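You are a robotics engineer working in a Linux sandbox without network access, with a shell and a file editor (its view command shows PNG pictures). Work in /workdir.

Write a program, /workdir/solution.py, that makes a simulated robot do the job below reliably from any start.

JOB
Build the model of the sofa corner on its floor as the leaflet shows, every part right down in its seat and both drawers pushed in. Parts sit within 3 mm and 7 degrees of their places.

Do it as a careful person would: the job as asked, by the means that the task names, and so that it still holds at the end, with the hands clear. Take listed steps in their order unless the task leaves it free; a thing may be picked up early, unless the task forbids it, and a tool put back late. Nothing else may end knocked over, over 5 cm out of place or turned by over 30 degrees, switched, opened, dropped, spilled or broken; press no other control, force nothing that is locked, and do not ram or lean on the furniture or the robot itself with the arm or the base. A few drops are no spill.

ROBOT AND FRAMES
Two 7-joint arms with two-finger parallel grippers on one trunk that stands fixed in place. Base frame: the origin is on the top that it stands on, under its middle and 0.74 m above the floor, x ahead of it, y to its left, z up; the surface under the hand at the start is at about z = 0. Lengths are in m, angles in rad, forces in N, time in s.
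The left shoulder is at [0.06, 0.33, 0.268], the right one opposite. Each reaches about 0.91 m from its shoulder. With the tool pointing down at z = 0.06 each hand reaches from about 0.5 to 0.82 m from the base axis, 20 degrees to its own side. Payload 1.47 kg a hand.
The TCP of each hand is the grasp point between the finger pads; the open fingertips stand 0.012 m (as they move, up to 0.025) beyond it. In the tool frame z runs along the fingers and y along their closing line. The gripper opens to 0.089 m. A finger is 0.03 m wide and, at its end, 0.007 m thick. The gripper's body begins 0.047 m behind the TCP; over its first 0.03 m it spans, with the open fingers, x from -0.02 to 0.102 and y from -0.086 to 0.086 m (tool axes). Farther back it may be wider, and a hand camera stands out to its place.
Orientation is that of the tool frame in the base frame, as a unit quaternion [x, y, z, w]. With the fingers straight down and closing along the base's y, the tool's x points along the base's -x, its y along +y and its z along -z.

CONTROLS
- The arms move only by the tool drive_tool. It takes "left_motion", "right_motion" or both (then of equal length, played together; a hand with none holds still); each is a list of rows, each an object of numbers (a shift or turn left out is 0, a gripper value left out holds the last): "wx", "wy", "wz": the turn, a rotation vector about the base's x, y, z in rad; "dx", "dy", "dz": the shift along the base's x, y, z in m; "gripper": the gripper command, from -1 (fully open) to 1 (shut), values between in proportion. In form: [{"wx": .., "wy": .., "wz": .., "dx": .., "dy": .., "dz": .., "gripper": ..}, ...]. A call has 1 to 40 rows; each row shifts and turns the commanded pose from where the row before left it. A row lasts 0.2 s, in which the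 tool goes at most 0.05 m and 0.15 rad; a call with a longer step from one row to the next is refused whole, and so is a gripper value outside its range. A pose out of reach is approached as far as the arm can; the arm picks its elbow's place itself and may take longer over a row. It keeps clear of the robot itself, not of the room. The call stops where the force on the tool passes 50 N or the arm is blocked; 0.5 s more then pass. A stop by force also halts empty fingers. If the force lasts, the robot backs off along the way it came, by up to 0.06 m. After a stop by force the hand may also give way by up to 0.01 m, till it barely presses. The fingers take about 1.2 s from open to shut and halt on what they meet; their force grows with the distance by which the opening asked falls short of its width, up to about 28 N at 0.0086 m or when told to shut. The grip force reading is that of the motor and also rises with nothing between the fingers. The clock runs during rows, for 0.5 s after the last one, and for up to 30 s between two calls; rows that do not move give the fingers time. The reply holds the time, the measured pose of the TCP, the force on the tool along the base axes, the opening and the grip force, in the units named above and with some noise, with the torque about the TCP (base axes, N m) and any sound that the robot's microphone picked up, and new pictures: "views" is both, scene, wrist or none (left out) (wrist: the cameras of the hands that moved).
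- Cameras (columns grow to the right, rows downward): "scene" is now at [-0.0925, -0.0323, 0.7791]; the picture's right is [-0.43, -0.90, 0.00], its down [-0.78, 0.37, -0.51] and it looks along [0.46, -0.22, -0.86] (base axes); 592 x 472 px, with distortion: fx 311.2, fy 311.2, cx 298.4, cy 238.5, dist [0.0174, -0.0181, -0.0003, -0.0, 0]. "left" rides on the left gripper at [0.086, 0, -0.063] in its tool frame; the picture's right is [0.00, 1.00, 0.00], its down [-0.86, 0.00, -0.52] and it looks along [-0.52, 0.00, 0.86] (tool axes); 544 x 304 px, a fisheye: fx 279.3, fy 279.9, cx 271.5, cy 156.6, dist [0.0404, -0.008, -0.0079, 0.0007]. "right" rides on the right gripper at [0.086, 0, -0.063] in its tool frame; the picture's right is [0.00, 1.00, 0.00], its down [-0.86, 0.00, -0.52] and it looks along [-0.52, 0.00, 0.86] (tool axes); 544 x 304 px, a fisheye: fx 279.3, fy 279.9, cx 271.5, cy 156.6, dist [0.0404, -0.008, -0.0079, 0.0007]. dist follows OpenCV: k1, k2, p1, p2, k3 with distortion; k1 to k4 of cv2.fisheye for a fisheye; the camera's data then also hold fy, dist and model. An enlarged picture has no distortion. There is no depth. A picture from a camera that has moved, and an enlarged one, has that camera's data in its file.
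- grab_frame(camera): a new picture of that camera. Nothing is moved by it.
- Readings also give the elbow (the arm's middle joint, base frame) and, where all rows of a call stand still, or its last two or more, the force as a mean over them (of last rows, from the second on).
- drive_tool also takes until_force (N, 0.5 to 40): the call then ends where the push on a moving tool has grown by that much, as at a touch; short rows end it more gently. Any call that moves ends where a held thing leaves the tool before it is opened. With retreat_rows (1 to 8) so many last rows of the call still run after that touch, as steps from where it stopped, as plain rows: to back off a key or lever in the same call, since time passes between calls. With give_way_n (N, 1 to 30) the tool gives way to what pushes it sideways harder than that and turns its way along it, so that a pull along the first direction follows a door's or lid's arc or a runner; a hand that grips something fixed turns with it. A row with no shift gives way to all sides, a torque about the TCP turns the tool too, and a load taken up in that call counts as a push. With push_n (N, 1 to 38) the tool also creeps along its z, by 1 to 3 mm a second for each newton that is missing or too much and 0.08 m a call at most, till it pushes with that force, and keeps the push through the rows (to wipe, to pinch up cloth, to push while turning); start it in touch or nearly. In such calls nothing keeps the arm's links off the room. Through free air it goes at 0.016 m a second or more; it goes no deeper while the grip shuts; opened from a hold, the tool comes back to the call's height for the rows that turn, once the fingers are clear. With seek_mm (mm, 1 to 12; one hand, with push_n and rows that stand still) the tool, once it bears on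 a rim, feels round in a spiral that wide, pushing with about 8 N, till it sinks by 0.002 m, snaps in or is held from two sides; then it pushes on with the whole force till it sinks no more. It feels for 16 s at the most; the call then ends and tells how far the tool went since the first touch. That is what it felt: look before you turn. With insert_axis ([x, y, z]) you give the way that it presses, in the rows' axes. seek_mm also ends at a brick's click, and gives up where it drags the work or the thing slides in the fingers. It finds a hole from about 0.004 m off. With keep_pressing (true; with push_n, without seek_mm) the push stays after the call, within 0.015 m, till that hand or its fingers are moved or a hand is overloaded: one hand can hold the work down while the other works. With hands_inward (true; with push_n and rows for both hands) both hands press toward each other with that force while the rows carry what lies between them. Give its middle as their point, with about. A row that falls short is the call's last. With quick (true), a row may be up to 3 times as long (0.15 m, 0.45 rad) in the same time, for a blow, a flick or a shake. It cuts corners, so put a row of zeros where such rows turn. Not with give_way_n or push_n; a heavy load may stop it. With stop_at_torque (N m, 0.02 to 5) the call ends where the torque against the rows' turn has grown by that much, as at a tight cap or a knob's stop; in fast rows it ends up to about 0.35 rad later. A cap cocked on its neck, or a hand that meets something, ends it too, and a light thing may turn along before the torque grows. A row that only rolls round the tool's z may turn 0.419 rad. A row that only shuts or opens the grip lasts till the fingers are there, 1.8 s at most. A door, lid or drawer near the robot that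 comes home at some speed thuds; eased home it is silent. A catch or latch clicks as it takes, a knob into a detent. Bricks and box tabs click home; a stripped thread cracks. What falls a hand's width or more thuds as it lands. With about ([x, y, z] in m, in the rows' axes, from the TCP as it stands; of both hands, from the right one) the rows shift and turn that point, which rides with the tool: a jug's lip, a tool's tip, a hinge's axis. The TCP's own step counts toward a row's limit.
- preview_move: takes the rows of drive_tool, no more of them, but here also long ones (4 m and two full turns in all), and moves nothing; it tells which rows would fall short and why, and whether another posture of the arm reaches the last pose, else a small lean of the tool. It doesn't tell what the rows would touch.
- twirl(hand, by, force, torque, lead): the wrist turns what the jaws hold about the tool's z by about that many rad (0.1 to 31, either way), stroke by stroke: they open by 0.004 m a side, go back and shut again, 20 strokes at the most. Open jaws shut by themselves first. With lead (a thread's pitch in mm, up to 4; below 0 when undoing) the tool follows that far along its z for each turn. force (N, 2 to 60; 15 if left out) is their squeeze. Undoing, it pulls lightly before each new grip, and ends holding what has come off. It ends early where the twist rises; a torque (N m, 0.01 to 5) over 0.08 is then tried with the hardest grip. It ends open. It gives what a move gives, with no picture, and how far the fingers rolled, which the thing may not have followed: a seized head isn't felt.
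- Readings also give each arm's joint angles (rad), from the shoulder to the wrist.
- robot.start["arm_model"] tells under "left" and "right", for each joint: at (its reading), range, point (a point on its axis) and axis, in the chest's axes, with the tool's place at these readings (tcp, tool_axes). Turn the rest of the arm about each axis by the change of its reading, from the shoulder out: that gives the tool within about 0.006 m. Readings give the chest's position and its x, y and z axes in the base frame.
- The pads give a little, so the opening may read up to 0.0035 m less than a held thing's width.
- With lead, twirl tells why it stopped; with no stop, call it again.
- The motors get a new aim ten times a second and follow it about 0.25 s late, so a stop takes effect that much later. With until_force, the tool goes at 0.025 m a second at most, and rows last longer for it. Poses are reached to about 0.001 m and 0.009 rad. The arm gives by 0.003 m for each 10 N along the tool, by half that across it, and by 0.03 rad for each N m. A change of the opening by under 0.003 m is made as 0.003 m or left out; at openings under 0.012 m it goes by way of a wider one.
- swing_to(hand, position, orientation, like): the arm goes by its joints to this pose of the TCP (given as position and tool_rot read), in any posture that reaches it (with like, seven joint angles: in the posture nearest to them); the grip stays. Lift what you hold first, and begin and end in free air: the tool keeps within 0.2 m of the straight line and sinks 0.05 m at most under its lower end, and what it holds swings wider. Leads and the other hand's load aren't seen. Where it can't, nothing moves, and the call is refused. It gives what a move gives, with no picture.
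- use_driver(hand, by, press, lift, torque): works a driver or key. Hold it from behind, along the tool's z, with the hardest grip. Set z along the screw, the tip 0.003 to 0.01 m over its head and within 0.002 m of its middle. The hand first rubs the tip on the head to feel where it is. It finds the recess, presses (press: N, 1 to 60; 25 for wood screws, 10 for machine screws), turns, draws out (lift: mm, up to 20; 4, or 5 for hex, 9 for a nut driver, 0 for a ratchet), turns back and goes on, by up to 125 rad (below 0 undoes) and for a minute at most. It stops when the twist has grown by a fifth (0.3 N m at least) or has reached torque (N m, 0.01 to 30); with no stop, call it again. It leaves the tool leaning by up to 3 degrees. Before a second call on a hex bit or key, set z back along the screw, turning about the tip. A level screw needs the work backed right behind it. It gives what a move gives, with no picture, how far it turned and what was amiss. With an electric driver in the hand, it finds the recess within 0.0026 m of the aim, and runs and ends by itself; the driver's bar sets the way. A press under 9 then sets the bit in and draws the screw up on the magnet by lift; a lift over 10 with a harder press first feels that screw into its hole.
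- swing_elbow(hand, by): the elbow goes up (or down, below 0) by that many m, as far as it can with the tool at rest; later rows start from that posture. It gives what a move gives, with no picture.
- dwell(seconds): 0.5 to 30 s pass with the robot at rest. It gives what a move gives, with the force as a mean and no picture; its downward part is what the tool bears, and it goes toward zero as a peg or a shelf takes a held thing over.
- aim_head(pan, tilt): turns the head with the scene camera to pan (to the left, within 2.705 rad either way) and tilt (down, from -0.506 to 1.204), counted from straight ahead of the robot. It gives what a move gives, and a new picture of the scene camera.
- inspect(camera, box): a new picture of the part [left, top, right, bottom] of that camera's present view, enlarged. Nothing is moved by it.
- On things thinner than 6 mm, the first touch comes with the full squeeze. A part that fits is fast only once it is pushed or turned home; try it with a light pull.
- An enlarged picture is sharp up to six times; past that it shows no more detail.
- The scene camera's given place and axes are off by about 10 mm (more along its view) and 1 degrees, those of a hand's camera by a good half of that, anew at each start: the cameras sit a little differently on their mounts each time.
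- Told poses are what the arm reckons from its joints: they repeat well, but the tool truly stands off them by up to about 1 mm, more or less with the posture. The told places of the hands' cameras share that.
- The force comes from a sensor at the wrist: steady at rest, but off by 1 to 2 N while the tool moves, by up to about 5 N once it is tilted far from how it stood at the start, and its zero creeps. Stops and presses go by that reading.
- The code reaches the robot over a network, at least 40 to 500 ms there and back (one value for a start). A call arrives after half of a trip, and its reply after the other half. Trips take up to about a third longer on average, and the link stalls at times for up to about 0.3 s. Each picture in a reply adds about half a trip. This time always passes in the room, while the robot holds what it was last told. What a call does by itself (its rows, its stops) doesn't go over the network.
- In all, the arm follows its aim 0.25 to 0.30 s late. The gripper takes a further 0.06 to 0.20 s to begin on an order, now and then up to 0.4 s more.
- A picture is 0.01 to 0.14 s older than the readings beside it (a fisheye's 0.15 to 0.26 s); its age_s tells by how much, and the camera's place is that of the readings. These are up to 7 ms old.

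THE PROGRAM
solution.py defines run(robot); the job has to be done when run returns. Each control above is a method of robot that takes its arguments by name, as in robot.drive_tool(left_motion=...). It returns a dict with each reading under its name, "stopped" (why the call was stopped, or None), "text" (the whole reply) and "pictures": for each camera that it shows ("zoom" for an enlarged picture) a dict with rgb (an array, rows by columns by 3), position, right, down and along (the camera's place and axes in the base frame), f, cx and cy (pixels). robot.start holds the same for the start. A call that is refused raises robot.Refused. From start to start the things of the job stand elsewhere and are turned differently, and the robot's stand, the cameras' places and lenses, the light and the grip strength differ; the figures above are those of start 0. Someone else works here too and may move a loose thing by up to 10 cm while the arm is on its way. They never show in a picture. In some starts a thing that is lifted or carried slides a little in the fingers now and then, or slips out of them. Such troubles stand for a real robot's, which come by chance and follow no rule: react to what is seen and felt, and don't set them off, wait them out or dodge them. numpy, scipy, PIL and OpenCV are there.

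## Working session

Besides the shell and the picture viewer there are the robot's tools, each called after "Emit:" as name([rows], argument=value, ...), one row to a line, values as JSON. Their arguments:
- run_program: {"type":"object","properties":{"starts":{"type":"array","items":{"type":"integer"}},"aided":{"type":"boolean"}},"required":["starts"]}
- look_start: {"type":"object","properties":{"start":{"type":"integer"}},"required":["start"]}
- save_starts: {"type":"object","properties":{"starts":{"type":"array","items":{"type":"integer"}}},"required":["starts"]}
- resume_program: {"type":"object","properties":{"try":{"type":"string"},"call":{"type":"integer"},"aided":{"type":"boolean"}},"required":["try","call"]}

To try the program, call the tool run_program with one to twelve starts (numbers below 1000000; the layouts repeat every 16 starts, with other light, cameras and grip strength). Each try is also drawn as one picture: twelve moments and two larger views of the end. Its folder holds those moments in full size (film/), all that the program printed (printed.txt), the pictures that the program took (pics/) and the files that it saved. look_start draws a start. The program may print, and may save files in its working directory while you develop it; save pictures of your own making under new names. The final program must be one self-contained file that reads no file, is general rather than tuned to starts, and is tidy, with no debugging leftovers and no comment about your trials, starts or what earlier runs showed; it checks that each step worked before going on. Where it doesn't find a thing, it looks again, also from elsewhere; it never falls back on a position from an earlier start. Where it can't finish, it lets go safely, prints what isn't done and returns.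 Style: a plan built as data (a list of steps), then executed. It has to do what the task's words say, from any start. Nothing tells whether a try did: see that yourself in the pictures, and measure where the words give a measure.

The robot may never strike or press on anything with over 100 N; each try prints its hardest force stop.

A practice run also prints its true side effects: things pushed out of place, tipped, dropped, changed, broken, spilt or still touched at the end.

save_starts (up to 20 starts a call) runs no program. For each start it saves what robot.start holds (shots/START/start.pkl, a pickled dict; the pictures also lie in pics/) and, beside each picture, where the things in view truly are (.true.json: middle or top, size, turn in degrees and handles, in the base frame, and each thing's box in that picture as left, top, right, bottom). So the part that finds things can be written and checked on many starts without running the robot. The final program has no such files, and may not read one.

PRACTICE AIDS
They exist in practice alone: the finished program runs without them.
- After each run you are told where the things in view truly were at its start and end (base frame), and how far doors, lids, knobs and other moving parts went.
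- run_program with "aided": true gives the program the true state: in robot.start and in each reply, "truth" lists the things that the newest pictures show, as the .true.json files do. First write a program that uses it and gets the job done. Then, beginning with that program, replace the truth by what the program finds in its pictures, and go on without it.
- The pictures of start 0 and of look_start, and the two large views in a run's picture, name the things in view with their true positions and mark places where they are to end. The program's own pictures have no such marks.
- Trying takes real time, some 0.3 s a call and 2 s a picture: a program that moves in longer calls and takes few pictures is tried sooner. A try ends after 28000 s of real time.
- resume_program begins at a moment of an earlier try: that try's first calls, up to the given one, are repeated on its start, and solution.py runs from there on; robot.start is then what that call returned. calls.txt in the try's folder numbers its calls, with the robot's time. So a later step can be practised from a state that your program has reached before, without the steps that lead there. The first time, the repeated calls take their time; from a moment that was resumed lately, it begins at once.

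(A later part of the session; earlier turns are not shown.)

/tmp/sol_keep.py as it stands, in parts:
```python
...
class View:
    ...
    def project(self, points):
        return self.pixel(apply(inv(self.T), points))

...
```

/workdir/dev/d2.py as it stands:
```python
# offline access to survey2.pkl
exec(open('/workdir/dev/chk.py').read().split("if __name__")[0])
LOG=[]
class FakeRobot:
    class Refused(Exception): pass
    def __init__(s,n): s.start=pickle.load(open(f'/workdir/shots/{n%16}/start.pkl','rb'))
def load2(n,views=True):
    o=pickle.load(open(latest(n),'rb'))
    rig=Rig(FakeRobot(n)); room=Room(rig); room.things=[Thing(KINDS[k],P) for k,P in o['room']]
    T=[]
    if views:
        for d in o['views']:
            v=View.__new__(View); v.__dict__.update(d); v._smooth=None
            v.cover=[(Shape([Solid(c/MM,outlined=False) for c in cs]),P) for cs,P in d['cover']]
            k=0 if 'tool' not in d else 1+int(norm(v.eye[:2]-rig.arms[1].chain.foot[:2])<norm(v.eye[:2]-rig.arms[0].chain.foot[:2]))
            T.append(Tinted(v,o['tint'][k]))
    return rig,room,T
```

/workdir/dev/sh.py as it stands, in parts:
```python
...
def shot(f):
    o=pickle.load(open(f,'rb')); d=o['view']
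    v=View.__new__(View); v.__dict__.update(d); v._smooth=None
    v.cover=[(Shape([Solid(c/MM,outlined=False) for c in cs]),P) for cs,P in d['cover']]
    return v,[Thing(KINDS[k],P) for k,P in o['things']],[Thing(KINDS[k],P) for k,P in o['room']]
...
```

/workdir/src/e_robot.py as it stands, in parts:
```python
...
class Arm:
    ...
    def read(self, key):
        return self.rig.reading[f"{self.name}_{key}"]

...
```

```bash
cd /workdir && cat > dev/stat.py <<'EOF'
import sys,glob,re
for run in sys.argv[1:]:
    for d in sorted(glob.glob(f'runs/{run}_start*')):
        try: L=open(d+'/log.txt').read().split('\n')
        except FileNotFoundError: continue
        step=None; out=[]; ins=0; firsts=0; carry=''
        for l in L:
            if l.startswith('== '): step=l[3:].split(' t ')[0]
            if l.startswith('carry'): carry=l[6:]; ins=0
            if l.startswith('insert'):
                ins+=1; s=float(l.split('short')[1].split()[0]); firsts+=ins==1
                if s>1.5: out.append(f'   {step}: try {ins} short {s:.1f} | {carry}')
            if l.startswith(('TROUBLE','DROP','GAVEUP')): out.append(f'   {step}: {l}')
        print(d,firsts,'insertions'); print('\n'.join(out))
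EOF
python dev/stat.py 022 027 029
```

```text
runs/022_start0 16 insertions
   rear left leg: try 1 short 8.6 | L from [364. 295.  20.] w13 t-0/-0 m9/9 h[0, 0, 18] so18
   rear left leg: try 2 short 8.3 | L from [364. 295.  20.] w13 t-0/-0 m9/9 h[0, 0, 18] so18
   rear left leg: try 3 short 7.9 | L from [364. 295.  20.] w13 t-0/-0 m9/9 h[0, 0, 18] so18
   left trestle: try 1 short 8.6 | R from [ 209. -495.   25.] w48 t-15/-15 m9/9 h[9, 0, 18] so18
   left trestle: try 2 short 9.8 | R from [ 209. -495.   25.] w48 t-15/-15 m9/9 h[9, 0, 18] so18
   left trestle: try 3 short 8.4 | R from [ 209. -495.   25.] w48 t-15/-15 m9/9 h[9, 0, 18] so18
   right trestle: try 1 short 8.3 | R from [ 134. -468.   25.] w48 t-30/-30 m9/9 h[7, 0, 24] so18
   right trestle: try 2 short 9.9 | R from [ 134. -468.   25.] w48 t-30/-30 m9/9 h[7, 0, 24] so18
   right trestle: try 3 short 9.5 | R from [ 134. -468.   25.] w48 t-30/-30 m9/9 h[7, 0, 24] so18
   vase: TROUBLE the vase can't be taken as it was seen
   vase: TROUBLE the vase can't be taken as it was seen
   vase: TROUBLE the vase can't be taken as it was seen
   vase: TROUBLE the vase can't be taken as it was seen
   vase: TROUBLE the vase can't be taken as it was seen
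   vase: TROUBLE the vase can't be taken as it was seen
   vase: TROUBLE the vase can't be taken as it was seen
   vase: TROUBLE the vase can't be taken as it was seen
   vase: TROUBLE the vase can't be taken as it was seen
   vase: TROUBLE the vase can't be taken as it was seen
   vase: TROUBLE the vase can't be taken as it was seen
   vase: TROUBLE the vase can't be taken as it was seen
runs/022_start2 20 insertions
   front right leg: try 1 short 9.0 | R from [326. 183.  20.] w13 t-0/-0 m9/9 h[0, 0, 18] so18
   right trestle: try 1 short 10.0 | R from [ 116. -427.   25.] w48 t-30/-30 m9/9 h[7, 0, 24] so18
   sideboard: TROUBLE the sideboard is not where it was seen
runs/022_start4 16 insertions
   rear left leg: TROUBLE the left hand can't deliver the leg that way
   rear left leg: try 1 short 9.6 | L from [163. 322.  20.] w13 t-30/-30 m9/9 h[0, -6, 25] so18
   rear right leg: try 1 short 9.6 | L from [333. 466.  20.] w13 t-0/-0 m9/9 h[0, 0, 20] so18
   front left leg: try 1 short 8.9 | L from [436. 362.  20.] w13 t-0/-0 m9/9 h[0, 0, 18] so18
   sofa base: TROUBLE the base slipped out of the fingers
   right seat pad: TROUBLE the right hand can't take the pad that way
   right seat pad: TROUBLE the right hand can't take the pad that way
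   left trestle: try 1 short 9.0 | L from [154. -96.  25.] w48 t-0/-0 m9/5 h[0, 0, 21] so18
   left trestle: try 2 short 8.7 | L from [154. -96.  25.] w48 t-0/-0 m9/5 h[0, 0, 21] so18
   left trestle: try 3 short 8.6 | L from [154. -96.  25.] w48 t-0/-0 m9/5 h[0, 0, 21] so18
   sideboard: try 1 short 10.3 | R from [476. -32.  39.] w40 t-0/-0 m9/9 h[0, 0, 59] so18
   sideboard: try 2 short 10.5 | R from [476. -32.  39.] w40 t-0/-0 m9/9 h[0, 0, 59] so18
   sideboard: try 3 short 10.0 | R from [476. -32.  39.] w40 t-0/-0 m9/9 h[0, 0, 59] so18
   vase: TROUBLE the vase was in the way of the fingers
   vase: TROUBLE the vase was in the way of the fingers
   vase: TROUBLE the vase was in the way of the fingers
   vase: TROUBLE the vase was in the way of the fingers
   vase: TROUBLE the vase was in the way of the fingers
   vase: TROUBLE the vase was in the way of the fingers
   vase: TROUBLE the vase was in the way of the fingers
   vase: TROUBLE the vase was in the way of the fingers
   vase: TROUBLE the vase was in the way of the fingers
   vase: TROUBLE the vase was in the way of the fingers
   vase: TROUBLE the vase was in the way of the fingers
   vase: TROUBLE the vase was in the way of the fingers
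runs/022_start9 20 insertions
   right seat pad: TROUBLE the pad could not be gripped
   right seat pad: TROUBLE the pad is not where it was seen
   right seat pad: TROUBLE the pad slipped out of the fingers
   right armrest: try 1 short 12.6 | R from [560.  48.  16.] w17 t-0/-0 m9/9 h[0, 0, 19] so56
   left trestle: try 1 short 9.2 | R from [ 279. -456.   25.] w48 t-0/-0 m9/5 h[0, 0, 17] so18
   sideboard: TROUBLE the sideboard slipped out of the fingers
   sideboard: TROUBLE the sideboard slipped out of the fingers
runs/027_start1 12 insertions
   right seat pad: TROUBLE the pad slipped out of the fingers
   right seat pad: TROUBLE the pad slipped out of the fingers
   sofa back: TROUBLE the back is not to be seen in its seat
   left trestle: try 1 short 8.4 | R from [ 173. -517.   25.] w48 t-15/-15 m9/5 h[4, 0, 21] so22
   left trestle: try 2 short 8.2 | R from [ 173. -517.   25.] w48 t-15/-15 m9/5 h[4, 0, 21] so22
   right trestle: TROUBLE the right hand can't take the trestle that way
   right trestle: TROUBLE the right hand can't take the trestle that way
   right trestle: TROUBLE the right arm was stopped: stopped in row 16 (right hand): the arm was blocked (arm near the robot's body); the commanded pose is now the measured one
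   right trestle: TROUBLE the right hand can't take the trestle that way
   right trestle: TROUBLE the right hand can't take the trestle that way
   right trestle: TROUBLE the right hand can't take the trestle that way
   right trestle: TROUBLE the trestle can't be taken as it was seen
   right trestle: TROUBLE the right hand can't take the trestle that way
   right trestle: TROUBLE the right hand can't take the trestle that way
   right trestle: TROUBLE the right arm was stopped: stopped in row 14 (right hand): the arm was blocked (arm near the robot's body); the commanded pose is now the measured one
   right trestle: TROUBLE the right hand can't take the trestle that way
   right trestle: TROUBLE the right hand can't take the trestle that way
   right trestle: TROUBLE the right hand can't take the trestle that way
   right trestle: TROUBLE the trestle can't be taken as it was seen
   right trestle: TROUBLE the right hand can't take the trestle that way
   right trestle: TROUBLE the right hand can't take the trestle that way
   right trestle: TROUBLE the right arm was stopped: stopped in row 14 (right hand): the arm was blocked (arm near the robot's body); the commanded pose is now the measured one
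   right trestle: TROUBLE the right hand can't take the trestle that way
runs/027_start10 3 insertions
   rear left leg: try 1 short 8.1 | R from [108. 111.  20.] w13 t-0/-0 m9/9 h[0, 0, 18] so22
   rear left leg: try 2 short 9.4 | R from [108. 111.  20.] w13 t-0/-0 m9/9 h[0, 0, 18] so22
   front left leg: try 1 short 9.0 | L from [421.  41.  20.] w13 t-0/-0 m9/9 h[0, 0, 18] so22
   front right leg: TROUBLE the leg can't be taken as it was seen
   front right leg: TROUBLE the leg can't be taken as it was seen
   front right leg: TROUBLE the leg can't be taken as it was seen
   front right leg: TROUBLE the leg can't be taken as it was seen
   front right leg: TROUBLE the leg can't be taken as it was seen
   front right leg: TROUBLE the leg can't be taken as it was seen
   front right leg: TROUBLE the leg can't be taken as it was seen
   front right leg: TROUBLE the leg can't be taken as it was seen
   front right leg: TROUBLE the leg can't be taken as it was seen
   front right leg: TROUBLE the leg can't be taken as it was seen
runs/027_start3 20 insertions
   left trestle: try 1 short 8.6 | L from [ 287. -281.   25.] w48 t-0/-0 m9/5 h[0, 0, 17] so22
   left trestle: try 2 short 9.0 | L from [ 287. -281.   25.] w48 t-0/-0 m9/5 h[0, 0, 17] so22
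   sideboard: try 1 short 8.3 | R from [ 586. -373.   39.] w40 t0/0 m9/9 h[0, 0, 59] so22
   right drawer: TROUBLE the drawer is not to be seen in its seat
runs/027_start5 20 insertions
   rear left leg: try 1 short 8.7 | R from [226. 218.  20.] w13 t-0/-0 m9/9 h[0, 0, 18] so22
   rear right leg: try 1 short 8.9 | R from [  45. -181.   20.] w13 t-30/-30 m9/9 h[0, -6, 25] so22
   rear right leg: try 2 short 8.9 | R from [  45. -181.   20.] w13 t-30/-30 m9/9 h[0, -6, 25] so22
   rear right leg: try 3 short 8.9 | R from [  45. -181.   20.] w13 t-30/-30 m9/9 h[0, -6, 25] so22
   front right leg: try 1 short 9.2 | R from [81. 27. 20.] w13 t-30/-30 m9/9 h[0, -2, 23] so22
   front right leg: try 2 short 9.1 | R from [81. 27. 20.] w13 t-30/-30 m9/9 h[0, -2, 23] so22
   front right leg: try 3 short 8.4 | R from [81. 27. 20.] w13 t-30/-30 m9/9 h[0, -2, 23] so22
   window: try 1 short 8.8 | R from [ 491. -637.   76.] w12 t-0/-0 m9/9 h[0, 0, 121] so22
runs/027_start6 9 insertions
   rear right leg: try 1 short 8.7 | R from [ 145. -235.   20.] w13 t-30/-30 m9/9 h[0, -9, 27] so22
   rear right leg: try 2 short 8.7 | R from [ 145. -235.   20.] w13 t-30/-30 m9/9 h[0, -9, 27] so22
   rear right leg: try 3 short 8.8 | R from [ 145. -235.   20.] w13 t-30/-30 m9/9 h[0, -9, 27] so22
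   front right leg: try 1 short 8.1 | R from [270. 158.  20.] w13 t-0/-0 m9/9 h[0, 0, 18] so22
   front right leg: try 2 short 8.1 | R from [270. 158.  20.] w13 t-0/-0 m9/9 h[0, 0, 18] so22
   left armrest: TROUBLE the armrest slipped out of the fingers
   left armrest: TROUBLE the armrest slipped out of the fingers
   left armrest: TROUBLE the armrest is not where it was seen
runs/027_start8 20 insertions
   rear right leg: try 1 short 8.4 | R from [165.   0.  20.] w13 t-0/-0 m9/9 h[0, 0, 18] so22
   front left leg: try 1 short 8.9 | R from [496. -55.  19.] w13 t-0/-0 m9/9 h[0, 0, 18] so22
   front left leg: try 2 short 8.8 | R from [496. -55.  19.] w13 t-0/-0 m9/9 h[0, 0, 18] so22
   front right leg: TROUBLE the leg slipped out of the fingers
   front right leg: try 1 short 8.5 | R from [335. -35.  19.] w13 t-0/-0 m9/9 h[0, 0, 18] so22
   front right leg: try 2 short 8.6 | R from [335. -35.  19.] w13 t-0/-0 m9/9 h[0, 0, 18] so22
   front right leg: try 3 short 8.7 | R from [335. -35.  19.] w13 t-0/-0 m9/9 h[0, 0, 18] so22
   right seat pad: TROUBLE the pad slipped out of the fingers
   right seat pad: TROUBLE the pad has been moved
   right trestle: try 1 short 8.5 | R from [ 160. -465.   25.] w48 t-30/-30 m9/5 h[11, 0, 26] so22
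   right trestle: try 2 short 9.9 | R from [ 160. -465.   25.] w48 t-30/-30 m9/5 h[11, 0, 26] so22
   right trestle: try 3 short 10.1 | R from [ 160. -465.   25.] w48 t-30/-30 m9/5 h[11, 0, 26] so22
   lamp stand: TROUBLE the lamp stand slipped out of the fingers
   lamp stand: TROUBLE the lamp stand is not where it was seen
   lamp stand: TROUBLE the lamp stand is not where it was seen
   lamp stand: TROUBLE the lamp stand is not where it was seen
   lamp stand: TROUBLE the lamp stand is not where it was seen
   lamp stand: TROUBLE the lamp stand is not where it was seen
   sideboard: TROUBLE the sideboard has been moved
   right drawer: TROUBLE the drawer is not to be seen in its seat
   window: try 1 short 8.0 | R from [ 453. -564.   76.] w12 t-0/-0 m9/9 h[0, 0, 121] so22
   window: try 2 short 9.6 | R from [ 453. -564.   76.] w12 t-0/-0 m9/9 h[0, 0, 121] so22
   window: try 3 short 8.9 | R from [ 453. -564.   76.] w12 t-0/-0 m9/9 h[0, 0, 121] so22
runs/029_start11 20 insertions
   left seat pad: TROUBLE the pad slipped out of the fingers
   right trestle: TROUBLE the trestle was in the way of the fingers
   right trestle: TROUBLE the trestle was in the way of the fingers
   right trestle: TROUBLE the trestle was in the way of the fingers
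   right trestle: TROUBLE the trestle was in the way of the fingers
   right trestle: try 1 short 8.8 | R from [ 105. -436.   25.] w48 t-30/-30 m9/9 h[17, 0, 23] so22
   right trestle: try 2 short 10.0 | R from [ 105. -436.   25.] w48 t-30/-30 m9/9 h[17, 0, 23] so22
   right trestle: try 3 short 10.0 | R from [ 105. -436.   25.] w48 t-30/-30 m9/9 h[17, 0, 23] so22
   sideboard: try 1 short 8.0 | R from [  99. -567.   39.] w40 t0/0 m9/9 h[0, 0, 59] so22
runs/029_start12 20 insertions
   rear left leg: try 1 short 8.6 | L from [205. 424.  20.] w13 t-15/-15 m9/9 h[0, -2, 21] so22
   left seat pad: TROUBLE the pad is not where it was seen
   right seat pad: TROUBLE the pad slipped out of the fingers
   right seat pad: try 1 short 7.8 | L from [340. 420.   7.] w41 t0/0 m9/9 h[-4, 0, 7] so20
   right seat pad: try 2 short 8.3 | L from [340. 420.   7.] w41 t0/0 m9/9 h[-4, 0, 7] so20
   right seat pad: try 3 short 7.9 | L from [340. 420.   7.] w41 t0/0 m9/9 h[-4, 0, 7] so20
   right seat pad: try 4 short 7.4 | L from [340. 420.   7.] w41 t0/0 m9/9 h[-4, 0, 7] so20
   right seat pad: TROUBLE the left hand can't deliver the pad that way
   right seat pad: TROUBLE the pad has been moved
   right seat pad: try 1 short 7.7 | L from [302. 361.   7.] w41 t0/0 m9/9 h[4, 0, 7] so20
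   right seat pad: try 2 short 7.8 | L from [302. 361.   7.] w41 t0/0 m9/9 h[4, 0, 7] so20
   right seat pad: try 3 short 8.2 | L from [302. 361.   7.] w41 t0/0 m9/9 h[4, 0, 7] so20
   right seat pad: try 4 short 8.4 | L from [302. 361.   7.] w41 t0/0 m9/9 h[4, 0, 7] so20
   right seat pad: TROUBLE the left hand can't deliver the pad that way
   right seat pad: try 1 short 8.2 | L from [302. 362.   7.] w41 t-15/-15 m9/9 h[-8, 0, 8] so20
   right seat pad: try 2 short 7.9 | L from [302. 362.   7.] w41 t-15/-15 m9/9 h[-8, 0, 8] so20
   right seat pad: try 3 short 8.1 | L from [302. 362.   7.] w41 t-15/-15 m9/9 h[-8, 0, 8] so20
   right seat pad: try 4 short 8.1 | L from [302. 362.   7.] w41 t-15/-15 m9/9 h[-8, 0, 8] so20
   right seat pad: TROUBLE the left hand can't deliver the pad that way
   right seat pad: try 1 short 8.1 | L from [302. 363.   7.] w41 t-15/-15 m9/9 h[-8, 0, 8] so20
   right seat pad: try 2 short 8.2 | L from [302. 363.   7.] w41 t-15/-15 m9/9 h[-8, 0, 8] so20
   right seat pad: try 3 short 8.1 | L from [302. 363.   7.] w41 t-15/-15 m9/9 h[-8, 0, 8] so20
   right seat pad: try 4 short 7.8 | L from [302. 363.   7.] w41 t-15/-15 m9/9 h[-8, 0, 8] so20
   right seat pad: TROUBLE the left hand can't deliver the pad that way
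   right seat pad: try 1 short 8.0 | L from [302. 363.   7.] w41 t15/15 m9/9 h[-8, 0, 8] so20
   right seat pad: try 2 short 7.7 | L from [302. 363.   7.] w41 t15/15 m9/9 h[-8, 0, 8] so20
   right seat pad: try 3 short 8.0 | L from [302. 363.   7.] w41 t15/15 m9/9 h[-8, 0, 8] so20
   right seat pad: try 4 short 7.9 | L from [302. 363.   7.] w41 t15/15 m9/9 h[-8, 0, 8] so20
   right seat pad: TROUBLE the left hand can't deliver the pad that way
   right seat pad: try 1 short 7.9 | L from [302. 363.   7.] w41 t15/15 m9/9 h[8, 0, 8] so20
   right seat pad: try 2 short 7.9 | L from [302. 363.   7.] w41 t15/15 m9/9 h[8, 0, 8] so20
   right seat pad: try 3 short 7.9 | L from [302. 363.   7.] w41 t15/15 m9/9 h[8, 0, 8] so20
   right seat pad: try 4 short 7.8 | L from [302. 363.   7.] w41 t15/15 m9/9 h[8, 0, 8] so20
   right seat pad: TROUBLE the left hand can't deliver the pad that way
   right seat pad: try 1 short 8.1 | L from [302. 364.   7.] w41 t-30/-30 m9/9 h[11, 0, 11] so20
   right seat pad: try 2 short 8.3 | L from [302. 364.   7.] w41 t-30/-30 m9/9 h[11, 0, 11] so20
   right seat pad: try 3 short 8.1 | L from [302. 364.   7.] w41 t-30/-30 m9/9 h[11, 0, 11] so20
   right seat pad: try 4 short 8.0 | L from [302. 364.   7.] w41 t-30/-30 m9/9 h[11, 0, 11] so20
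   right seat pad: TROUBLE the left hand can't deliver the pad that way
   right seat pad: try 1 short 7.6 | L from [302. 363.   7.] w41 t-30/-30 m9/9 h[-11, 0, 11] so20
   right seat pad: try 2 short 7.9 | L from [302. 363.   7.] w41 t-30/-30 m9/9 h[-11, 0, 11] so20
   right seat pad: try 3 short 7.4 | L from [302. 363.   7.] w41 t-30/-30 m9/9 h[-11, 0, 11] so20
   right seat pad: try 4 short 7.6 | L from [302. 363.   7.] w41 t-30/-30 m9/9 h[-11, 0, 11] so20
   right seat pad: TROUBLE the left hand can't deliver the pad that way
   right seat pad: try 1 short 7.5 | L from [302. 363.   7.] w41 t30/30 m9/9 h[-11, 0, 11] so20
   right seat pad: try 2 short 7.7 | L from [302. 363.   7.] w41 t30/30 m9/9 h[-11, 0, 11] so20
   right seat pad: try 3 short 7.7 | L from [302. 363.   7.] w41 t30/30 m9/9 h[-11, 0, 11] so20
   right seat pad: try 4 short 7.9 | L from [302. 363.   7.] w41 t30/30 m9/9 h[-11, 0, 11] so20
   right seat pad: TROUBLE the left hand can't deliver the pad that way
   right seat pad: try 1 short 10.4 | L from [302. 363.   7.] w41 t30/30 m9/9 h[11, 0, 11] so20
   right seat pad: try 2 short 10.5 | L from [302. 363.   7.] w41 t30/30 m9/9 h[11, 0, 11] so20
   right seat pad: try 3 short 8.5 | L from [302. 363.   7.] w41 t30/30 m9/9 h[11, 0, 11] so20
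   right seat pad: try 4 short 8.4 | L from [302. 363.   7.] w41 t30/30 m9/9 h[11, 0, 11] so20
   right seat pad: TROUBLE the left hand can't deliver the pad that way
   right seat pad: try 1 short 7.9 | R from [301. 364.   7.] w41 t30/30 m9/9 h[11, 0, 11] so20
   right seat pad: try 2 short 7.6 | R from [301. 364.   7.] w41 t30/30 m9/9 h[11, 0, 11] so20
   right seat pad: try 3 short 7.8 | R from [301. 364.   7.] w41 t30/30 m9/9 h[11, 0, 11] so20
   right seat pad: try 4 short 7.6 | R from [301. 364.   7.] w41 t30/30 m9/9 h[11, 0, 11] so20
   right seat pad: TROUBLE the right hand can't deliver the pad that way
   right seat pad: TROUBLE the pad slipped out of the fingers
   right seat pad: try 1 short 11.1 | R from [299. 365.   7.] w41 t-30/-30 m9/9 h[11, 0, 11] so20
   right seat pad: try 2 short 7.8 | R from [299. 365.   7.] w41 t-30/-30 m9/9 h[11, 0, 11] so20
   right seat pad: try 3 short 8.1 | R from [299. 365.   7.] w41 t-30/-30 m9/9 h[11, 0, 11] so20
   right seat pad: try 4 short 8.3 | R from [299. 365.   7.] w41 t-30/-30 m9/9 h[11, 0, 11] so20
   right seat pad: TROUBLE the right hand can't deliver the pad that way
   right seat pad: try 1 short 8.1 | R from [299. 365.   7.] w41 t-30/-30 m9/9 h[11, 0, 11] so20
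   right seat pad: try 2 short 8.0 | R from [299. 365.   7.] w41 t-30/-30 m9/9 h[11, 0, 11] so20
   right seat pad: try 3 short 8.0 | R from [299. 365.   7.] w41 t-30/-30 m9/9 h[11, 0, 11] so20
   right seat pad: try 4 short 8.0 | R from [299. 365.   7.] w41 t-30/-30 m9/9 h[11, 0, 11] so20
   right seat pad: TROUBLE the right hand can't deliver the pad that way
   right seat pad: try 1 short 8.2 | R from [298. 366.   7.] w41 t30/30 m9/9 h[11, 0, 11] so20
   right seat pad: try 2 short 8.1 | R from [298. 366.   7.] w41 t30/30 m9/9 h[11, 0, 11] so20
   right seat pad: try 3 short 8.1 | R from [298. 366.   7.] w41 t30/30 m9/9 h[11, 0, 11] so20
   right seat pad: try 4 short 7.6 | R from [298. 366.   7.] w41 t30/30 m9/9 h[11, 0, 11] so20
   right seat pad: TROUBLE the right hand can't deliver the pad that way
runs/029_start13 20 insertions
   rear left leg: try 1 short 8.8 | R from [125. 243.  20.] w13 t-30/-30 m9/9 h[0, -2, 23] so22
   rear left leg: try 2 short 9.8 | R from [125. 243.  20.] w13 t-30/-30 m9/9 h[0, -2, 23] so22
   rear left leg: try 3 short 8.7 | R from [125. 243.  20.] w13 t-30/-30 m9/9 h[0, -2, 23] so22
   front left leg: TROUBLE the right hand can't deliver the leg that way
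   front left leg: TROUBLE the right hand can't deliver the leg that way
   front left leg: TROUBLE the right hand can't deliver the leg that way
   front left leg: TROUBLE the right hand can't deliver the leg that way
   front left leg: TROUBLE the right hand can't deliver the leg that way
   front left leg: TROUBLE the right hand can't deliver the leg that way
   front left leg: TROUBLE the right hand can't deliver the leg that way
   front left leg: TROUBLE the right hand can't deliver the leg that way
   front right leg: try 1 short 9.4 | R from [127. -71.  20.] w13 t-0/-0 m9/9 h[0, -10, 18] so22
   sofa base: try 1 short 4.4 | R from [297. 151.  12.] w58 t-0/-0 m9/9 h[0, 0, 4] so19
   sofa base: try 2 short 6.5 | R from [297. 151.  12.] w58 t-0/-0 m9/9 h[0, 0, 4] so19
   sofa base: try 3 short 6.1 | R from [297. 151.  12.] w58 t-0/-0 m9/9 h[0, 0, 4] so19
   left trestle: try 1 short 8.8 | R from [ 326. -377.   25.] w48 t-0/-0 m9/5 h[0, 0, 17] so22
   left trestle: try 2 short 9.1 | R from [ 326. -377.   25.] w48 t-0/-0 m9/5 h[0, 0, 17] so22
   left trestle: try 3 short 9.1 | R from [ 326. -377.   25.] w48 t-0/-0 m9/5 h[0, 0, 17] so22
runs/029_start14 10 insertions
   front left leg: try 1 short 8.6 | R from [239. 172.  20.] w13 t-0/-0 m9/9 h[0, 0, 18] so22
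   front left leg: try 2 short 8.9 | R from [239. 172.  20.] w13 t-0/-0 m9/9 h[0, 0, 18] so22
   front left leg: try 3 short 8.2 | R from [239. 172.  20.] w13 t-0/-0 m9/9 h[0, 0, 18] so22
   front right leg: try 1 short 9.1 | R from [ 478. -163.   20.] w13 t-0/-0 m9/9 h[0, 0, 18] so22
   sofa base: TROUBLE the base has been moved
   left trestle: TROUBLE the trestle could not be gripped
   left trestle: TROUBLE the trestle could not be gripped
   left trestle: TROUBLE the trestle could not be gripped
   left trestle: TROUBLE the trestle could not be gripped
   left trestle: TROUBLE the trestle could not be gripped
   left trestle: TROUBLE the trestle could not be gripped
   left trestle: TROUBLE the trestle could not be gripped
   left trestle: TROUBLE the trestle could not be gripped
   left trestle: TROUBLE the trestle could not be gripped
   left trestle: TROUBLE the trestle could not be gripped
runs/029_start15 20 insertions
   rear left leg: try 1 short 8.7 | R from [143. -91.  20.] w13 t-0/-0 m9/9 h[0, 0, 18] so22
   right drawer: TROUBLE the drawer is not to be seen in its seat
runs/029_start7 20 insertions
   rear right leg: try 1 short 9.2 | R from [ 66. 191.  20.] w13 t15/15 m9/9 h[0, 2, 21] so22
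   front right leg: try 1 short 8.5 | L from [360. 408.  20.] w13 t-0/-0 m9/9 h[0, 0, 18] so22
   sideboard: try 1 short 9.2 | R from [ 393. -325.   39.] w40 t-0/-0 m9/9 h[0, 0, 59] so22
   sideboard: try 2 short 9.0 | R from [ 393. -325.   39.] w40 t-0/-0 m9/9 h[0, 0, 59] so22
   sideboard: try 3 short 9.2 | R from [ 393. -325.   39.] w40 t-0/-0 m9/9 h[0, 0, 59] so22
```

```bash
cd /workdir && python dev/stat.py 030 | cut -c1-170
```

```text
runs/030_start0 20 insertions
   front left leg: DROP leg lift tilt 23
   front left leg: TROUBLE the leg slipped out of the fingers
   front right leg: DROP leg across 14 tilt 26
   front right leg: TROUBLE the leg slipped out of the fingers
   right seat pad: DROP pad lift tilt 28
   right seat pad: TROUBLE the pad slipped out of the fingers
   right armrest: DROP armrest lift tilt 16
   right armrest: TROUBLE the armrest slipped out of the fingers
   right trestle: try 1 short 9.6 | R from [ 134. -468.   25.] w48 t-30/-30 m9/9 h[8, 0, 22] so22
   right trestle: try 2 short 9.5 | R from [ 134. -468.   25.] w48 t-30/-30 m9/9 h[8, 0, 22] so22
   right trestle: try 3 short 9.7 | R from [ 134. -468.   25.] w48 t-30/-30 m9/9 h[8, 0, 22] so22
   table top: DROP table top across 11 tilt 37
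   table top: TROUBLE the table top slipped out of the fingers
   lamp stand: DROP lamp stand across 24 tilt 22
   lamp stand: TROUBLE the lamp stand slipped out of the fingers
   lamp stand: TROUBLE the lamp stand is not where it was seen
   lamp stand: GAVEUP lamp stand no lamp stand is to be seen
   right drawer: DROP drawer lift tilt 23
   right drawer: TROUBLE the drawer slipped out of the fingers
   right drawer: TROUBLE the drawer is not where it was seen
   right drawer: TROUBLE the drawer has been moved
   right drawer: TROUBLE the drawer can't be taken as it was seen
   right drawer: TROUBLE the drawer is not where it was seen
   right drawer: TROUBLE the drawer is not where it was seen
   right drawer: TROUBLE the drawer can't be taken as it was seen
   right drawer: TROUBLE the drawer can't be taken as it was seen
   right drawer: TROUBLE the drawer is not where it was seen
   right drawer: TROUBLE the drawer can't be taken as it was seen
   right drawer: GAVEUP right drawer the right drawer could not be put in its seat
   window: try 1 short 20.6 | R from [ 450. -586.   76.] w12 t-0/-0 m9/9 h[0, 0, 121] so22
   window: try 2 short 21.6 | R from [ 450. -586.   76.] w12 t-0/-0 m9/9 h[0, 0, 121] so22
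   window: try 3 short 20.2 | R from [ 450. -586.   76.] w12 t-0/-0 m9/9 h[0, 0, 121] so22
   window: try 4 short 13.5 | R from [ 450. -586.   76.] w12 t-0/-0 m9/9 h[0, 0, 121] so22
   window: TROUBLE the right hand can't seat the window that way
   window: try 1 short 17.8 | R from [ 450. -586.   76.] w12 t-0/-0 m9/9 h[0, 0, 121] so22
   window: try 2 short 16.5 | R from [ 450. -586.   76.] w12 t-0/-0 m9/9 h[0, 0, 121] so22
   window: try 3 short 15.9 | R from [ 450. -586.   76.] w12 t-0/-0 m9/9 h[0, 0, 121] so22
   window: try 4 short 15.5 | R from [ 450. -586.   76.] w12 t-0/-0 m9/9 h[0, 0, 121] so22
   window: TROUBLE the right hand can't seat the window that way
   window: try 1 short 15.7 | R from [ 448. -585.   76.] w12 t-0/-0 m9/9 h[0, 0, 121] so22
   window: try 2 short 15.3 | R from [ 448. -585.   76.] w12 t-0/-0 m9/9 h[0, 0, 121] so22
   window: try 3 short 14.8 | R from [ 448. -585.   76.] w12 t-0/-0 m9/9 h[0, 0, 121] so22
   window: try 4 short 14.1 | R from [ 448. -585.   76.] w12 t-0/-0 m9/9 h[0, 0, 121] so22
   window: TROUBLE the right hand can't seat the window that way
runs/030_start13 20 insertions
   rear right leg: try 1 short 8.8 | R from [127. -71.  20.] w13 t-0/-0 m9/9 h[0, -8, 20] so22
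   rear right leg: try 2 short 8.0 | R from [127. -71.  20.] w13 t-0/-0 m9/9 h[0, -8, 20] so22
   rear right leg: try 3 short 8.3 | R from [127. -71.  20.] w13 t-0/-0 m9/9 h[0, -8, 20] so22
   front left leg: try 1 short 8.0 | L from [496. 206.  20.] w13 t-0/-0 m9/9 h[0, 0, 18] so22
   front right leg: DROP leg across 24 tilt 37
   front right leg: TROUBLE the leg slipped out of the fingers
   sofa base: DROP base lift tilt 13
   sofa base: TROUBLE the base slipped out of the fingers
   left seat pad: DROP pad lift tilt 20
   left seat pad: TROUBLE the pad slipped out of the fingers
   left seat pad: TROUBLE the pad has been moved
   left armrest: DROP armrest across 24 tilt 20
   left armrest: TROUBLE the armrest slipped out of the fingers
   right armrest: DROP armrest lift tilt 34
   right armrest: TROUBLE the armrest slipped out of the fingers
   right armrest: try 1 short 6.9 | L from [550. 180.  16.] w17 t-0/-0 m9/9 h[0, 0, 19] so56
   right armrest: try 2 short 7.6 | L from [550. 180.  16.] w17 t-0/-0 m9/9 h[0, 0, 19] so56
   right armrest: try 3 short 10.2 | L from [550. 180.  16.] w17 t-0/-0 m9/9 h[0, 0, 19] so56
   right armrest: try 4 short 9.8 | L from [550. 180.  16.] w17 t-0/-0 m9/9 h[0, 0, 19] so56
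   right armrest: TROUBLE the left hand can't seat the armrest that way
   right armrest: try 1 short 8.9 | L from [551. 183.  16.] w17 t-0/-0 m9/9 h[0, 0, 19] so56
   right armrest: try 2 short 9.3 | L from [551. 183.  16.] w17 t-0/-0 m9/9 h[0, 0, 19] so56
   right armrest: try 3 short 8.9 | L from [551. 183.  16.] w17 t-0/-0 m9/9 h[0, 0, 19] so56
   right armrest: try 4 short 7.7 | L from [551. 183.  16.] w17 t-0/-0 m9/9 h[0, 0, 19] so56
   left trestle: DROP trestle lift tilt 34
   left trestle: TROUBLE the trestle slipped out of the fingers
   lampshade: DROP lampshade lift tilt 18
   lampshade: TROUBLE the lampshade slipped out of the fingers
   lampshade: TROUBLE the lampshade has been moved
   lampshade: TROUBLE the lampshade is not where it was seen
   vase: DROP vase lift tilt 13
   vase: TROUBLE the vase slipped out of the fingers
   vase: TROUBLE the vase is not where it was seen
   right drawer: DROP drawer lift tilt 21
   right drawer: TROUBLE the drawer slipped out of the fingers
   right drawer: GAVEUP right drawer no drawer is to be seen
runs/030_start14 16 insertions
   rear left leg: try 1 short 9.0 | R from [116. 175.  20.] w13 t-0/-0 m9/9 h[0, 0, 18] so22
   rear right leg: DROP leg across 27 tilt 12
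   rear right leg: TROUBLE the leg slipped out of the fingers
   rear right leg: try 1 short 9.7 | R from [239. 172.  20.] w13 t-0/-0 m9/9 h[0, 0, 18] so22
   rear right leg: try 2 short 8.6 | R from [239. 172.  20.] w13 t-0/-0 m9/9 h[0, 0, 18] so22
   rear right leg: try 3 short 8.9 | R from [239. 172.  20.] w13 t-0/-0 m9/9 h[0, 0, 18] so22
   front left leg: DROP leg lift tilt 9
   front left leg: TROUBLE the leg slipped out of the fingers
   front left leg: try 1 short 8.0 | R from [ 332. -224.   36.] w13 t53/-30 m3/9 h[0, 9, 22] so22
   front left leg: try 2 short 9.5 | R from [ 332. -224.   36.] w13 t53/-30 m3/9 h[0, 9, 22] so22
   front left leg: try 3 short 9.3 | R from [ 332. -224.   36.] w13 t53/-30 m3/9 h[0, 9, 22] so22
   front left leg: TROUBLE the leg is not to be seen in its seat
   front left leg: try 1 short 10.8 | R from [ 460. -180.   20.] w13 t-0/-0 m9/9 h[0, 0, 26] so30
   front left leg: try 2 short 9.4 | R from [ 460. -180.   20.] w13 t-0/-0 m9/9 h[0, 0, 26] so30
   front left leg: try 3 short 9.2 | R from [ 460. -180.   20.] w13 t-0/-0 m9/9 h[0, 0, 26] so30
   front left leg: try 4 short 8.3 | R from [ 460. -180.   20.] w13 t-0/-0 m9/9 h[0, 0, 26] so30
   front left leg: TROUBLE the leg is not to be seen in its seat
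   front left leg: try 1 short 9.0 | R from [ 328. -133.   36.] w13 t53/-30 m3/9 h[0, 9, 22] so30
   front left leg: try 2 short 9.1 | R from [ 328. -133.   36.] w13 t53/-30 m3/9 h[0, 9, 22] so30
   front left leg: try 3 short 9.2 | R from [ 328. -133.   36.] w13 t53/-30 m3/9 h[0, 9, 22] so30
   front left leg: TROUBLE the leg is not to be seen in its seat
   front left leg: TROUBLE the leg is not where it was seen
   front left leg: TROUBLE the leg is not where it was seen
   front left leg: TROUBLE the leg is not where it was seen
   front left leg: TROUBLE the leg is not where it was seen
   front left leg: TROUBLE the leg slipped out of the fingers
   front left leg: GAVEUP front left leg the front left leg could not be put in its seat
   front right leg: DROP leg lift tilt 17
   front right leg: TROUBLE the leg slipped out of the fingers
   front right leg: try 1 short 8.7 | L from [430.  -0.   6.] w13 t53/-30 m9/9 h[0, 9, 22] so22
   front right leg: try 2 short 9.5 | L from [430.  -0.   6.] w13 t53/-30 m9/9 h[0, 9, 22] so22
   front right leg: try 3 short 8.9 | L from [430.  -0.   6.] w13 t53/-30 m9/9 h[0, 9, 22] so22
   front right leg: try 4 short 8.8 | L from [430.  -0.   6.] w13 t53/-30 m9/9 h[0, 9, 22] so22
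   front right leg: TROUBLE the leg is not to be seen in its seat
   lamp stand: DROP lamp stand lift tilt 39
   lamp stand: TROUBLE the lamp stand slipped out of the fingers
   lamp stand: try 1 short 7.3 | R from [ 334. -515.   11.] w12 t36/-60 m9/9 h[0, 3, 81] so22
   lamp stand: try 2 short 7.7 | R from [ 334. -515.   11.] w12 t36/-60 m9/9 h[0, 3, 81] so22
   lamp stand: try 3 short 8.0 | R from [ 334. -515.   11.] w12 t36/-60 m9/9 h[0, 3, 81] so22
   lamp stand: try 4 short 7.3 | R from [ 334. -515.   11.] w12 t36/-60 m9/9 h[0, 3, 81] so22
   lamp stand: TROUBLE the lamp stand is not to be seen in its seat
   lamp stand: GAVEUP lamp stand no lamp stand is to be seen
   right drawer: DROP drawer across 25 tilt 17
   right drawer: TROUBLE the drawer slipped out of the fingers
   window: TROUBLE the window is not where it was seen
   window: TROUBLE the window has been moved
   window: TROUBLE the window is not where it was seen
   window: TROUBLE the window is not where it was seen
   window: TROUBLE the window is not where it was seen
   window: TROUBLE the window is not where it was seen
   window: TROUBLE the window is not where it was seen
   window: TROUBLE the window is not where it was seen
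   window: TROUBLE the window is not where it was seen
runs/030_start4 18 insertions
   rear left leg: DROP leg across 26 tilt 30
   rear left leg: TROUBLE the leg slipped out of the fingers
   rear left leg: try 1 short 8.8 | L from [436. 362.  20.] w13 t-0/-0 m9/9 h[0, 0, 18] so22
   rear right leg: DROP leg across 15 tilt 18
   rear right leg: TROUBLE the leg slipped out of the fingers
   rear right leg: try 1 short 9.1 | L from [427. 298.  20.] w13 t-0/-0 m9/9 h[0, 0, 18] so22
   left armrest: DROP armrest across 21 tilt 36
   left armrest: TROUBLE the armrest slipped out of the fingers
   right armrest: TROUBLE the armrest can't be taken as it was seen
   right armrest: TROUBLE the armrest can't be taken as it was seen
   right armrest: TROUBLE the armrest can't be taken as it was seen
   right armrest: TROUBLE the armrest can't be taken as it was seen
   right armrest: TROUBLE the armrest can't be taken as it was seen
   right armrest: TROUBLE the armrest can't be taken as it was seen
   right armrest: TROUBLE the armrest can't be taken as it was seen
   right armrest: TROUBLE the armrest can't be taken as it was seen
   right armrest: TROUBLE the armrest can't be taken as it was seen
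   right armrest: TROUBLE the armrest can't be taken as it was seen
   right armrest: GAVEUP right armrest the right armrest could not be put in its seat
   left trestle: try 1 short 8.6 | L from [153. -96.  25.] w48 t-0/-0 m9/5 h[0, 0, 21] so22
   left trestle: try 2 short 8.7 | L from [153. -96.  25.] w48 t-0/-0 m9/5 h[0, 0, 21] so22
   left trestle: try 3 short 8.2 | L from [153. -96.  25.] w48 t-0/-0 m9/5 h[0, 0, 21] so22
   table top: TROUBLE the left hand can't reach the table top that way
   lampshade: DROP lampshade lift tilt 28
   lampshade: TROUBLE the lampshade slipped out of the fingers
   lampshade: GAVEUP lampshade no lampshade is to be seen
   sideboard: DROP sideboard lift tilt 25
   sideboard: TROUBLE the sideboard slipped out of the fingers
   sideboard: try 1 short 10.4 | R from [454. -57.  39.] w40 t-0/-0 m9/9 h[0, 0, 59] so22
   right drawer: DROP drawer lift tilt 24
   right drawer: TROUBLE the drawer slipped out of the fingers
```

```bash
cd /workdir && cat > dev/stat2.py <<'EOF'
import sys,glob,re
for run in sys.argv[1:]:
    for d in sorted(glob.glob(f'runs/{run}_start*')):
        try: L=open(d+'/log.txt').read().split('\n')
        except FileNotFoundError: continue
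        for i,l in enumerate(L):
            if l.startswith('== '): step=l[3:].split(' t ')[0]
            if l.startswith('carry'): carry=l.split()[1]+' '+re.search(r't-?\d+/-?\d+',l).group(0)
            if l.startswith('seek') and 'pad' not in step:
                print(d[5:].replace('_start','/'),step[-12:],carry,re.sub(r'\s+',' ',l[5:l.index(']')+1]),re.sub(r'\s+',' ',L[i-1].split('off')[1].split(']')[1])+']')
EOF
python dev/stat2.py 027 029 030 | grep -v window| cut -c1-120; grep -m1 '^seek' runs/030_start14/log.txt
```

```text
027/5 ar right leg R t-30/-30 [-1.42 -0.28 -2.26 12.83 12.58 -0.7 ]  [-0.5 0.4 0.3]
027/5 nt right leg R t-30/-30 [ -1.53 1.32 -1.94 -11.45 -6.05 8.97]  [-0.1 -0.1 -0.8]
027/6 ar right leg R t-30/-30 [ -2.46 -0.21 -2.7 -2.19 -12.44 -2.41]  [-0.1 -0.1 1.2]
027/8 nt right leg R t-0/-0 [ 2.2 0.14 -2.32 6.45 -11.95 0.91]  [ 0. -0.7 1.4]
027/8 ight trestle R t-30/-30 [-0.39 -2.11 -0.75 5.08 -0.43 2.96]  [ 0.2 -0.6 0.8]
029/11 ight trestle R t-30/-30 [ 0.32 -1.61 0.19 0.52 -3.09 -9.5 ]  [-0.3 -0.8 1.2]
029/13 ear left leg R t-30/-30 [ 2.94 0.49 -1.98 -3.16 -4.01 -5.19]  [-0.3 -0.1 0.5]
029/13 sofa base R t-0/-0 [ 0.11 2.95 3.2 10.16 -4.59 -8.56]  [0.4 0.4 1.8]
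029/13 left trestle R t-0/-0 [ 0.08 -1.32 0.33 -0.08 -0.76 5.53]  [-0.3 0. 0.3]
029/14 ont left leg R t-0/-0 [ -1. 0.99 -3.12 -8.68 -11.19 -20.79]  [-0.4 0.5 0.4]
029/7 sideboard R t-0/-0 [ 1.11 -1.98 -0.56 2.79 -3.05 6.69]  [ 0.3 -0.1 -1.4]
030/0 ight trestle R t-30/-30 [-0.24 -2.72 -0.54 -8.25 0.55 -0.22]  [0.6 0.3 0.1]
030/13 ar right leg R t-0/-0 [ 2.74 0.09 -3.78 29.41 -8.87 -35.34]  [0.5 0.1 0.8]
030/13 ight armrest L t-0/-0 [-3.59 -0.88 8.02 -2.65 -3.41 17.93]  [-1.7 -0.2 0.3]
030/13 ight armrest L t-0/-0 [-0.29 -2.86 9.27 2.22 -1.19 -6.19]  [-1.4 -0.2 1. ]
030/13 ight armrest L t-0/-0 [-1.61 -0.51 7.71 -6.21 -2.18 -6.69]  [-0.1 0. 1.2]
030/13 ight armrest L t-0/-0 [-0.23 -1.23 0.12 1.93 -4.2 -3.01]  [0.7 0.1 0.5]
030/14 ar right leg R t-0/-0 [ 1.03 0.26 -2.13 3.01 1.7 -1.2 ]  [-0.3 0.1 1.3]
030/14 ont left leg R t53/-30 [ 0.44 -0.27 -0.7 -17.85 -11.62 -28.03]  [0.2 0.5 1.8]
030/14 ont left leg R t-0/-0 [ 2.17 -1.39 2.95 -5.18 3.81 -0.89]  [0.3 0.7 1.4]
030/14 ont left leg R t-0/-0 [-2.43 -1.67 0.72 -6.12 11.26 -1.11]  [-0.6 0.6 1.2]
030/14 ont left leg R t53/-30 [ 0.92 -0.35 -5.84 -9.12 2.13 -38.45]  [-0.5 0.3 2.1]
030/14 nt right leg L t53/-30 [ 0.57 -1.94 3.3 -34.98 -5.46 -19.63]  [ 0.5 -0.8 0. ]
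030/14 nt right leg L t53/-30 [ -0.21 -3.21 -0.95 -36.14 -1.07 -6.37]  [ 0.4 -0.5 -0.9]
030/14 lamp stand R t36/-60 [-0.14 1.22 4.13 -6.76 2.9 7.53]  [0.4 2. 4.1]
030/14 lamp stand R t36/-60 [ -0.2 -2.31 1.34 -27.12 -17.31 -39.55]  [0.3 2. 3.6]
030/4 left trestle L t-0/-0 [ 0.4 1.65 -0.14 -22.01 -0.49 -4.16]  [-0.3 1.1 -0.4]
seek [ 1.03  0.26 -2.13  3.01  1.7  -1.2 ] stopped in row 2 (right hand): it sank and bears again, or is held from two sides; the commanded pose is now the measured one since the first touch: [0.0008, 0.0, -0.0103]|chest position: [0.0, 0.0, 0.2679]|chest axes: [[1.0, 0.0, 0.0], [0.0, 1.0, 0.0], [0.0, 0.0, 1.0]]|head pan, tilt: [-0.96, 1.04]|stopped in row 2 (right hand): it sank and bears again, or is held from two sides; the commanded pose is now the measured one
```

```bash
cd /workdir && awk '/== front right leg/{c++} c>=3' runs/030_start14/log.txt | head -32 | cut -c1-200
```

```text
== front right leg t 1716.10 1079
detour L from [326. -13.   6.] w39 t7/7 m9/9 h[-1, 10, 20] so14 to [449.37   0.     4.01] [0.99 0.   0.11]
look leg [-0.37  0.35  0.  ] 0.49 0.97 1.00
grip 38.60 39.00 [ 0.29  0.43 -0.05] -2.80 0.97 0.85
held leg still [-0.13 -0.11  0.15  0.84  0.5  -3.83] 0.92 moved [ -0.26  -0.25   1.37   2.37 -71.74  -5.32] 0.94
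set down [ 0.48 -0.12 -0.03  3.6   0.06  6.96]
== front right leg t 1766.50 1118
carry L from [430.  -0.   6.] w13 t53/-30 m9/9 h[0, 9, 22] so22
look leg [-0.07 -0.16  0.  ] 2.34 0.88 1.00
look base [0. 0. 0.] -0.00 0.00 0.00
grip 12.50 13.00 [ 0.22 -0.32  0.31] -1.48 0.95 0.69
held leg still [-0.02 -0.06 -0.06 -0.03 -0.62  0.4 ] 0.86 moved [ -0.05  -0.02   1.86   0.05 -61.99   0.17] 0.94
floor [ 0.58 -1.26  0.34 -0.13 -0.17  0.63] [0.41 0.24 0.21] 0.89 0.32
insert True short 8.66 off [-0.13 -0.63  8.66 -8.53 -3.67 -3.26] [ 0.7 -0.6 -0.3]
held leg still [ 0.02 -0.27  0.04  0.55  0.62  2.09] 0.84 moved [-0.01 -0.27 -1.33  1.52 52.53  3.12] 0.95
floor [ 0.53 -1.22 -0.03 -0.16  0.31  0.64] [0.39 0.23 0.21] 0.90 0.29
insert True short 9.49 off [-0.32  0.52  9.49  4.11  3.58 -0.73] [ 0.7 -0.7  0.3]
held leg still [ 0.01  0.    0.03  0.41  0.38 -0.05] 0.85 moved [-0.01 -0.01 -0.3   0.97 18.43 -0.02] 0.83
floor [ 0.68 -1.1   0.13 -0.09  0.11  0.64] [0.45 0.26 0.22] 0.89 0.28
insert True short 8.90 off [ 0.37 -0.74  8.9  -9.7  -4.89 -1.09] [ 0.5 -0.8  0. ]
seek [  0.57  -1.94   3.3  -34.98  -5.46 -19.63] stopped in row 2 (left hand): it sank and bears again, or is held from two sides; the commanded pose is now the measured one  the first touch: [0.0001,
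held leg still [-0.   -0.02 -0.02 -0.01 -0.14  0.12] 0.41 moved [ -0.01   0.1   -4.18  -0.04 -40.64  -1.27] 0.89
floor [ 0.71 -1.32  0.08 -0.31  0.23  0.74] [0.45 0.26 0.21] 0.87 0.30
insert True short 8.85 off [ 0.09 -1.01  8.85 -1.04 -1.81  2.08] [ 0.4 -0.5 -0.9]
seek [ -0.21  -3.21  -0.95 -36.14  -1.07  -6.37] stopped in row 2 (left hand): it sank and bears again, or is held from two sides; the commanded pose is now the measured one the first touch: [-0.0008,
floor [ 0.35 -1.35 -0.14  0.08  0.59  0.35] [0.3  0.17 0.2 ] 0.87 0.36
after [ 0.12  0.4  -0.17 -0.61 -0.04 -0.  ] 0.28 0.73
TROUBLE the leg is not to be seen in its seat
== front right leg t 1834.60 1159
faint trestle [ 311. -542.   25.] [0.21]
seen at leg [-0.52  0.48  0.13 -1.34 -0.22 -0.01] 0.47 0.73
found leg [ 321.1  -284.32   36.23] [-0.    0.99  0.11] -1.10 ([0.65, 0.61, 0.67], 0.95)
```

```bash
cd /workdir && ls runs/030_start14 | grep -E '^s0(8|9|7).*(seat|after|grip)_leg.jpg' | tr '\n' ' '; cat dev/mont.py; cat dev/sh.py
```

```text
s073_grip_leg.jpg s078_grip_leg.jpg s080_grip_leg.jpg s085_grip_leg.jpg s088_grip_leg.jpg s089_seat_leg.jpg s090_seat_leg.jpg s091_seat_leg.jpg s092_seat_leg.jpg s093_after_leg.jpg s098_grip_leg.jpg s099_seat_leg.jpg import sys,cv2,numpy as np
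# usage: mont.py out cols scale [rot] files...
out,cols,sc=sys.argv[1],int(sys.argv[2]),float(sys.argv[3]); fs=sys.argv[4:]
rot=False
if fs[0]=='rot': rot=True; fs=fs[1:]
ims=[cv2.imread(f) for f in fs]
if rot: ims=[i[::-1,::-1].copy() for i in ims]
H=max(i.shape[0] for i in ims); W=max(i.shape[1] for i in ims)
rows=-(-len(ims)//cols); M=np.zeros((rows*H,cols*W,3),np.uint8)
for k,i in enumerate(ims):
    cv2.putText(i,fs[k].split('/')[-1][:-4],(3,14),0,0.45,(0,0,255),1)
    M[k//cols*H:k//cols*H+i.shape[0],k%cols*W:k%cols*W+i.shape[1]]=i
if sc!=1: M=cv2.resize(M,None,fx=sc,fy=sc,interpolation=cv2.INTER_AREA if sc<1 else cv2.INTER_CUBIC)
cv2.imwrite(out,M)
# load debug shots
exec(open('/workdir/dev/d2.py').read())
def shot(f):
    o=pickle.load(open(f,'rb')); d=o['view']
    v=View.__new__(View); v.__dict__.update(d); v._smooth=None
    v.cover=[(Shape([Solid(c/MM,outlined=False) for c in cs]),P) for cs,P in d['cover']]
    return v,[Thing(KINDS[k],P) for k,P in o['things']],[Thing(KINDS[k],P) for k,P in o['room']]
def shots(run,pat): return sorted(glob.glob(f'/workdir/runs/{run}/s*{pat}*.pkl'))
```

```bash
cd /workdir && rm -f pics/m.png; python - <<'EOF'
exec(open('/workdir/dev/sh.py').read())
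ims=[]
for n in ['s088_grip','s089_seat','s090_seat','s091_seat','s092_seat','s093_after']:
    v,th,room=shot(f'runs/030_start14/{n}_leg.pkl')
    im=cv2.imread(f'runs/030_start14/{n}_leg.jpg'); H,W=im.shape[:2]
    p=v.project(th[0].middle); c=np.array([W-1-p[0],H-1-p[1]]).astype(int)
    M=np.float32([[1.6,0,240-1.6*c[0]],[0,1.6,220-1.6*c[1]]]); ims.append(cv2.warpAffine(im,M,(480,480)))
    print(n,im.shape)
cv2.imwrite('pics/m.png',np.vstack([np.hstack(ims[:3]),np.hstack(ims[3:])]))
EOF
```

```text
s088_grip (544, 544, 3)
s089_seat (544, 544, 3)
s090_seat (544, 544, 3)
s091_seat (544, 544, 3)
s092_seat (544, 544, 3)
s093_after (544, 544, 3)
```

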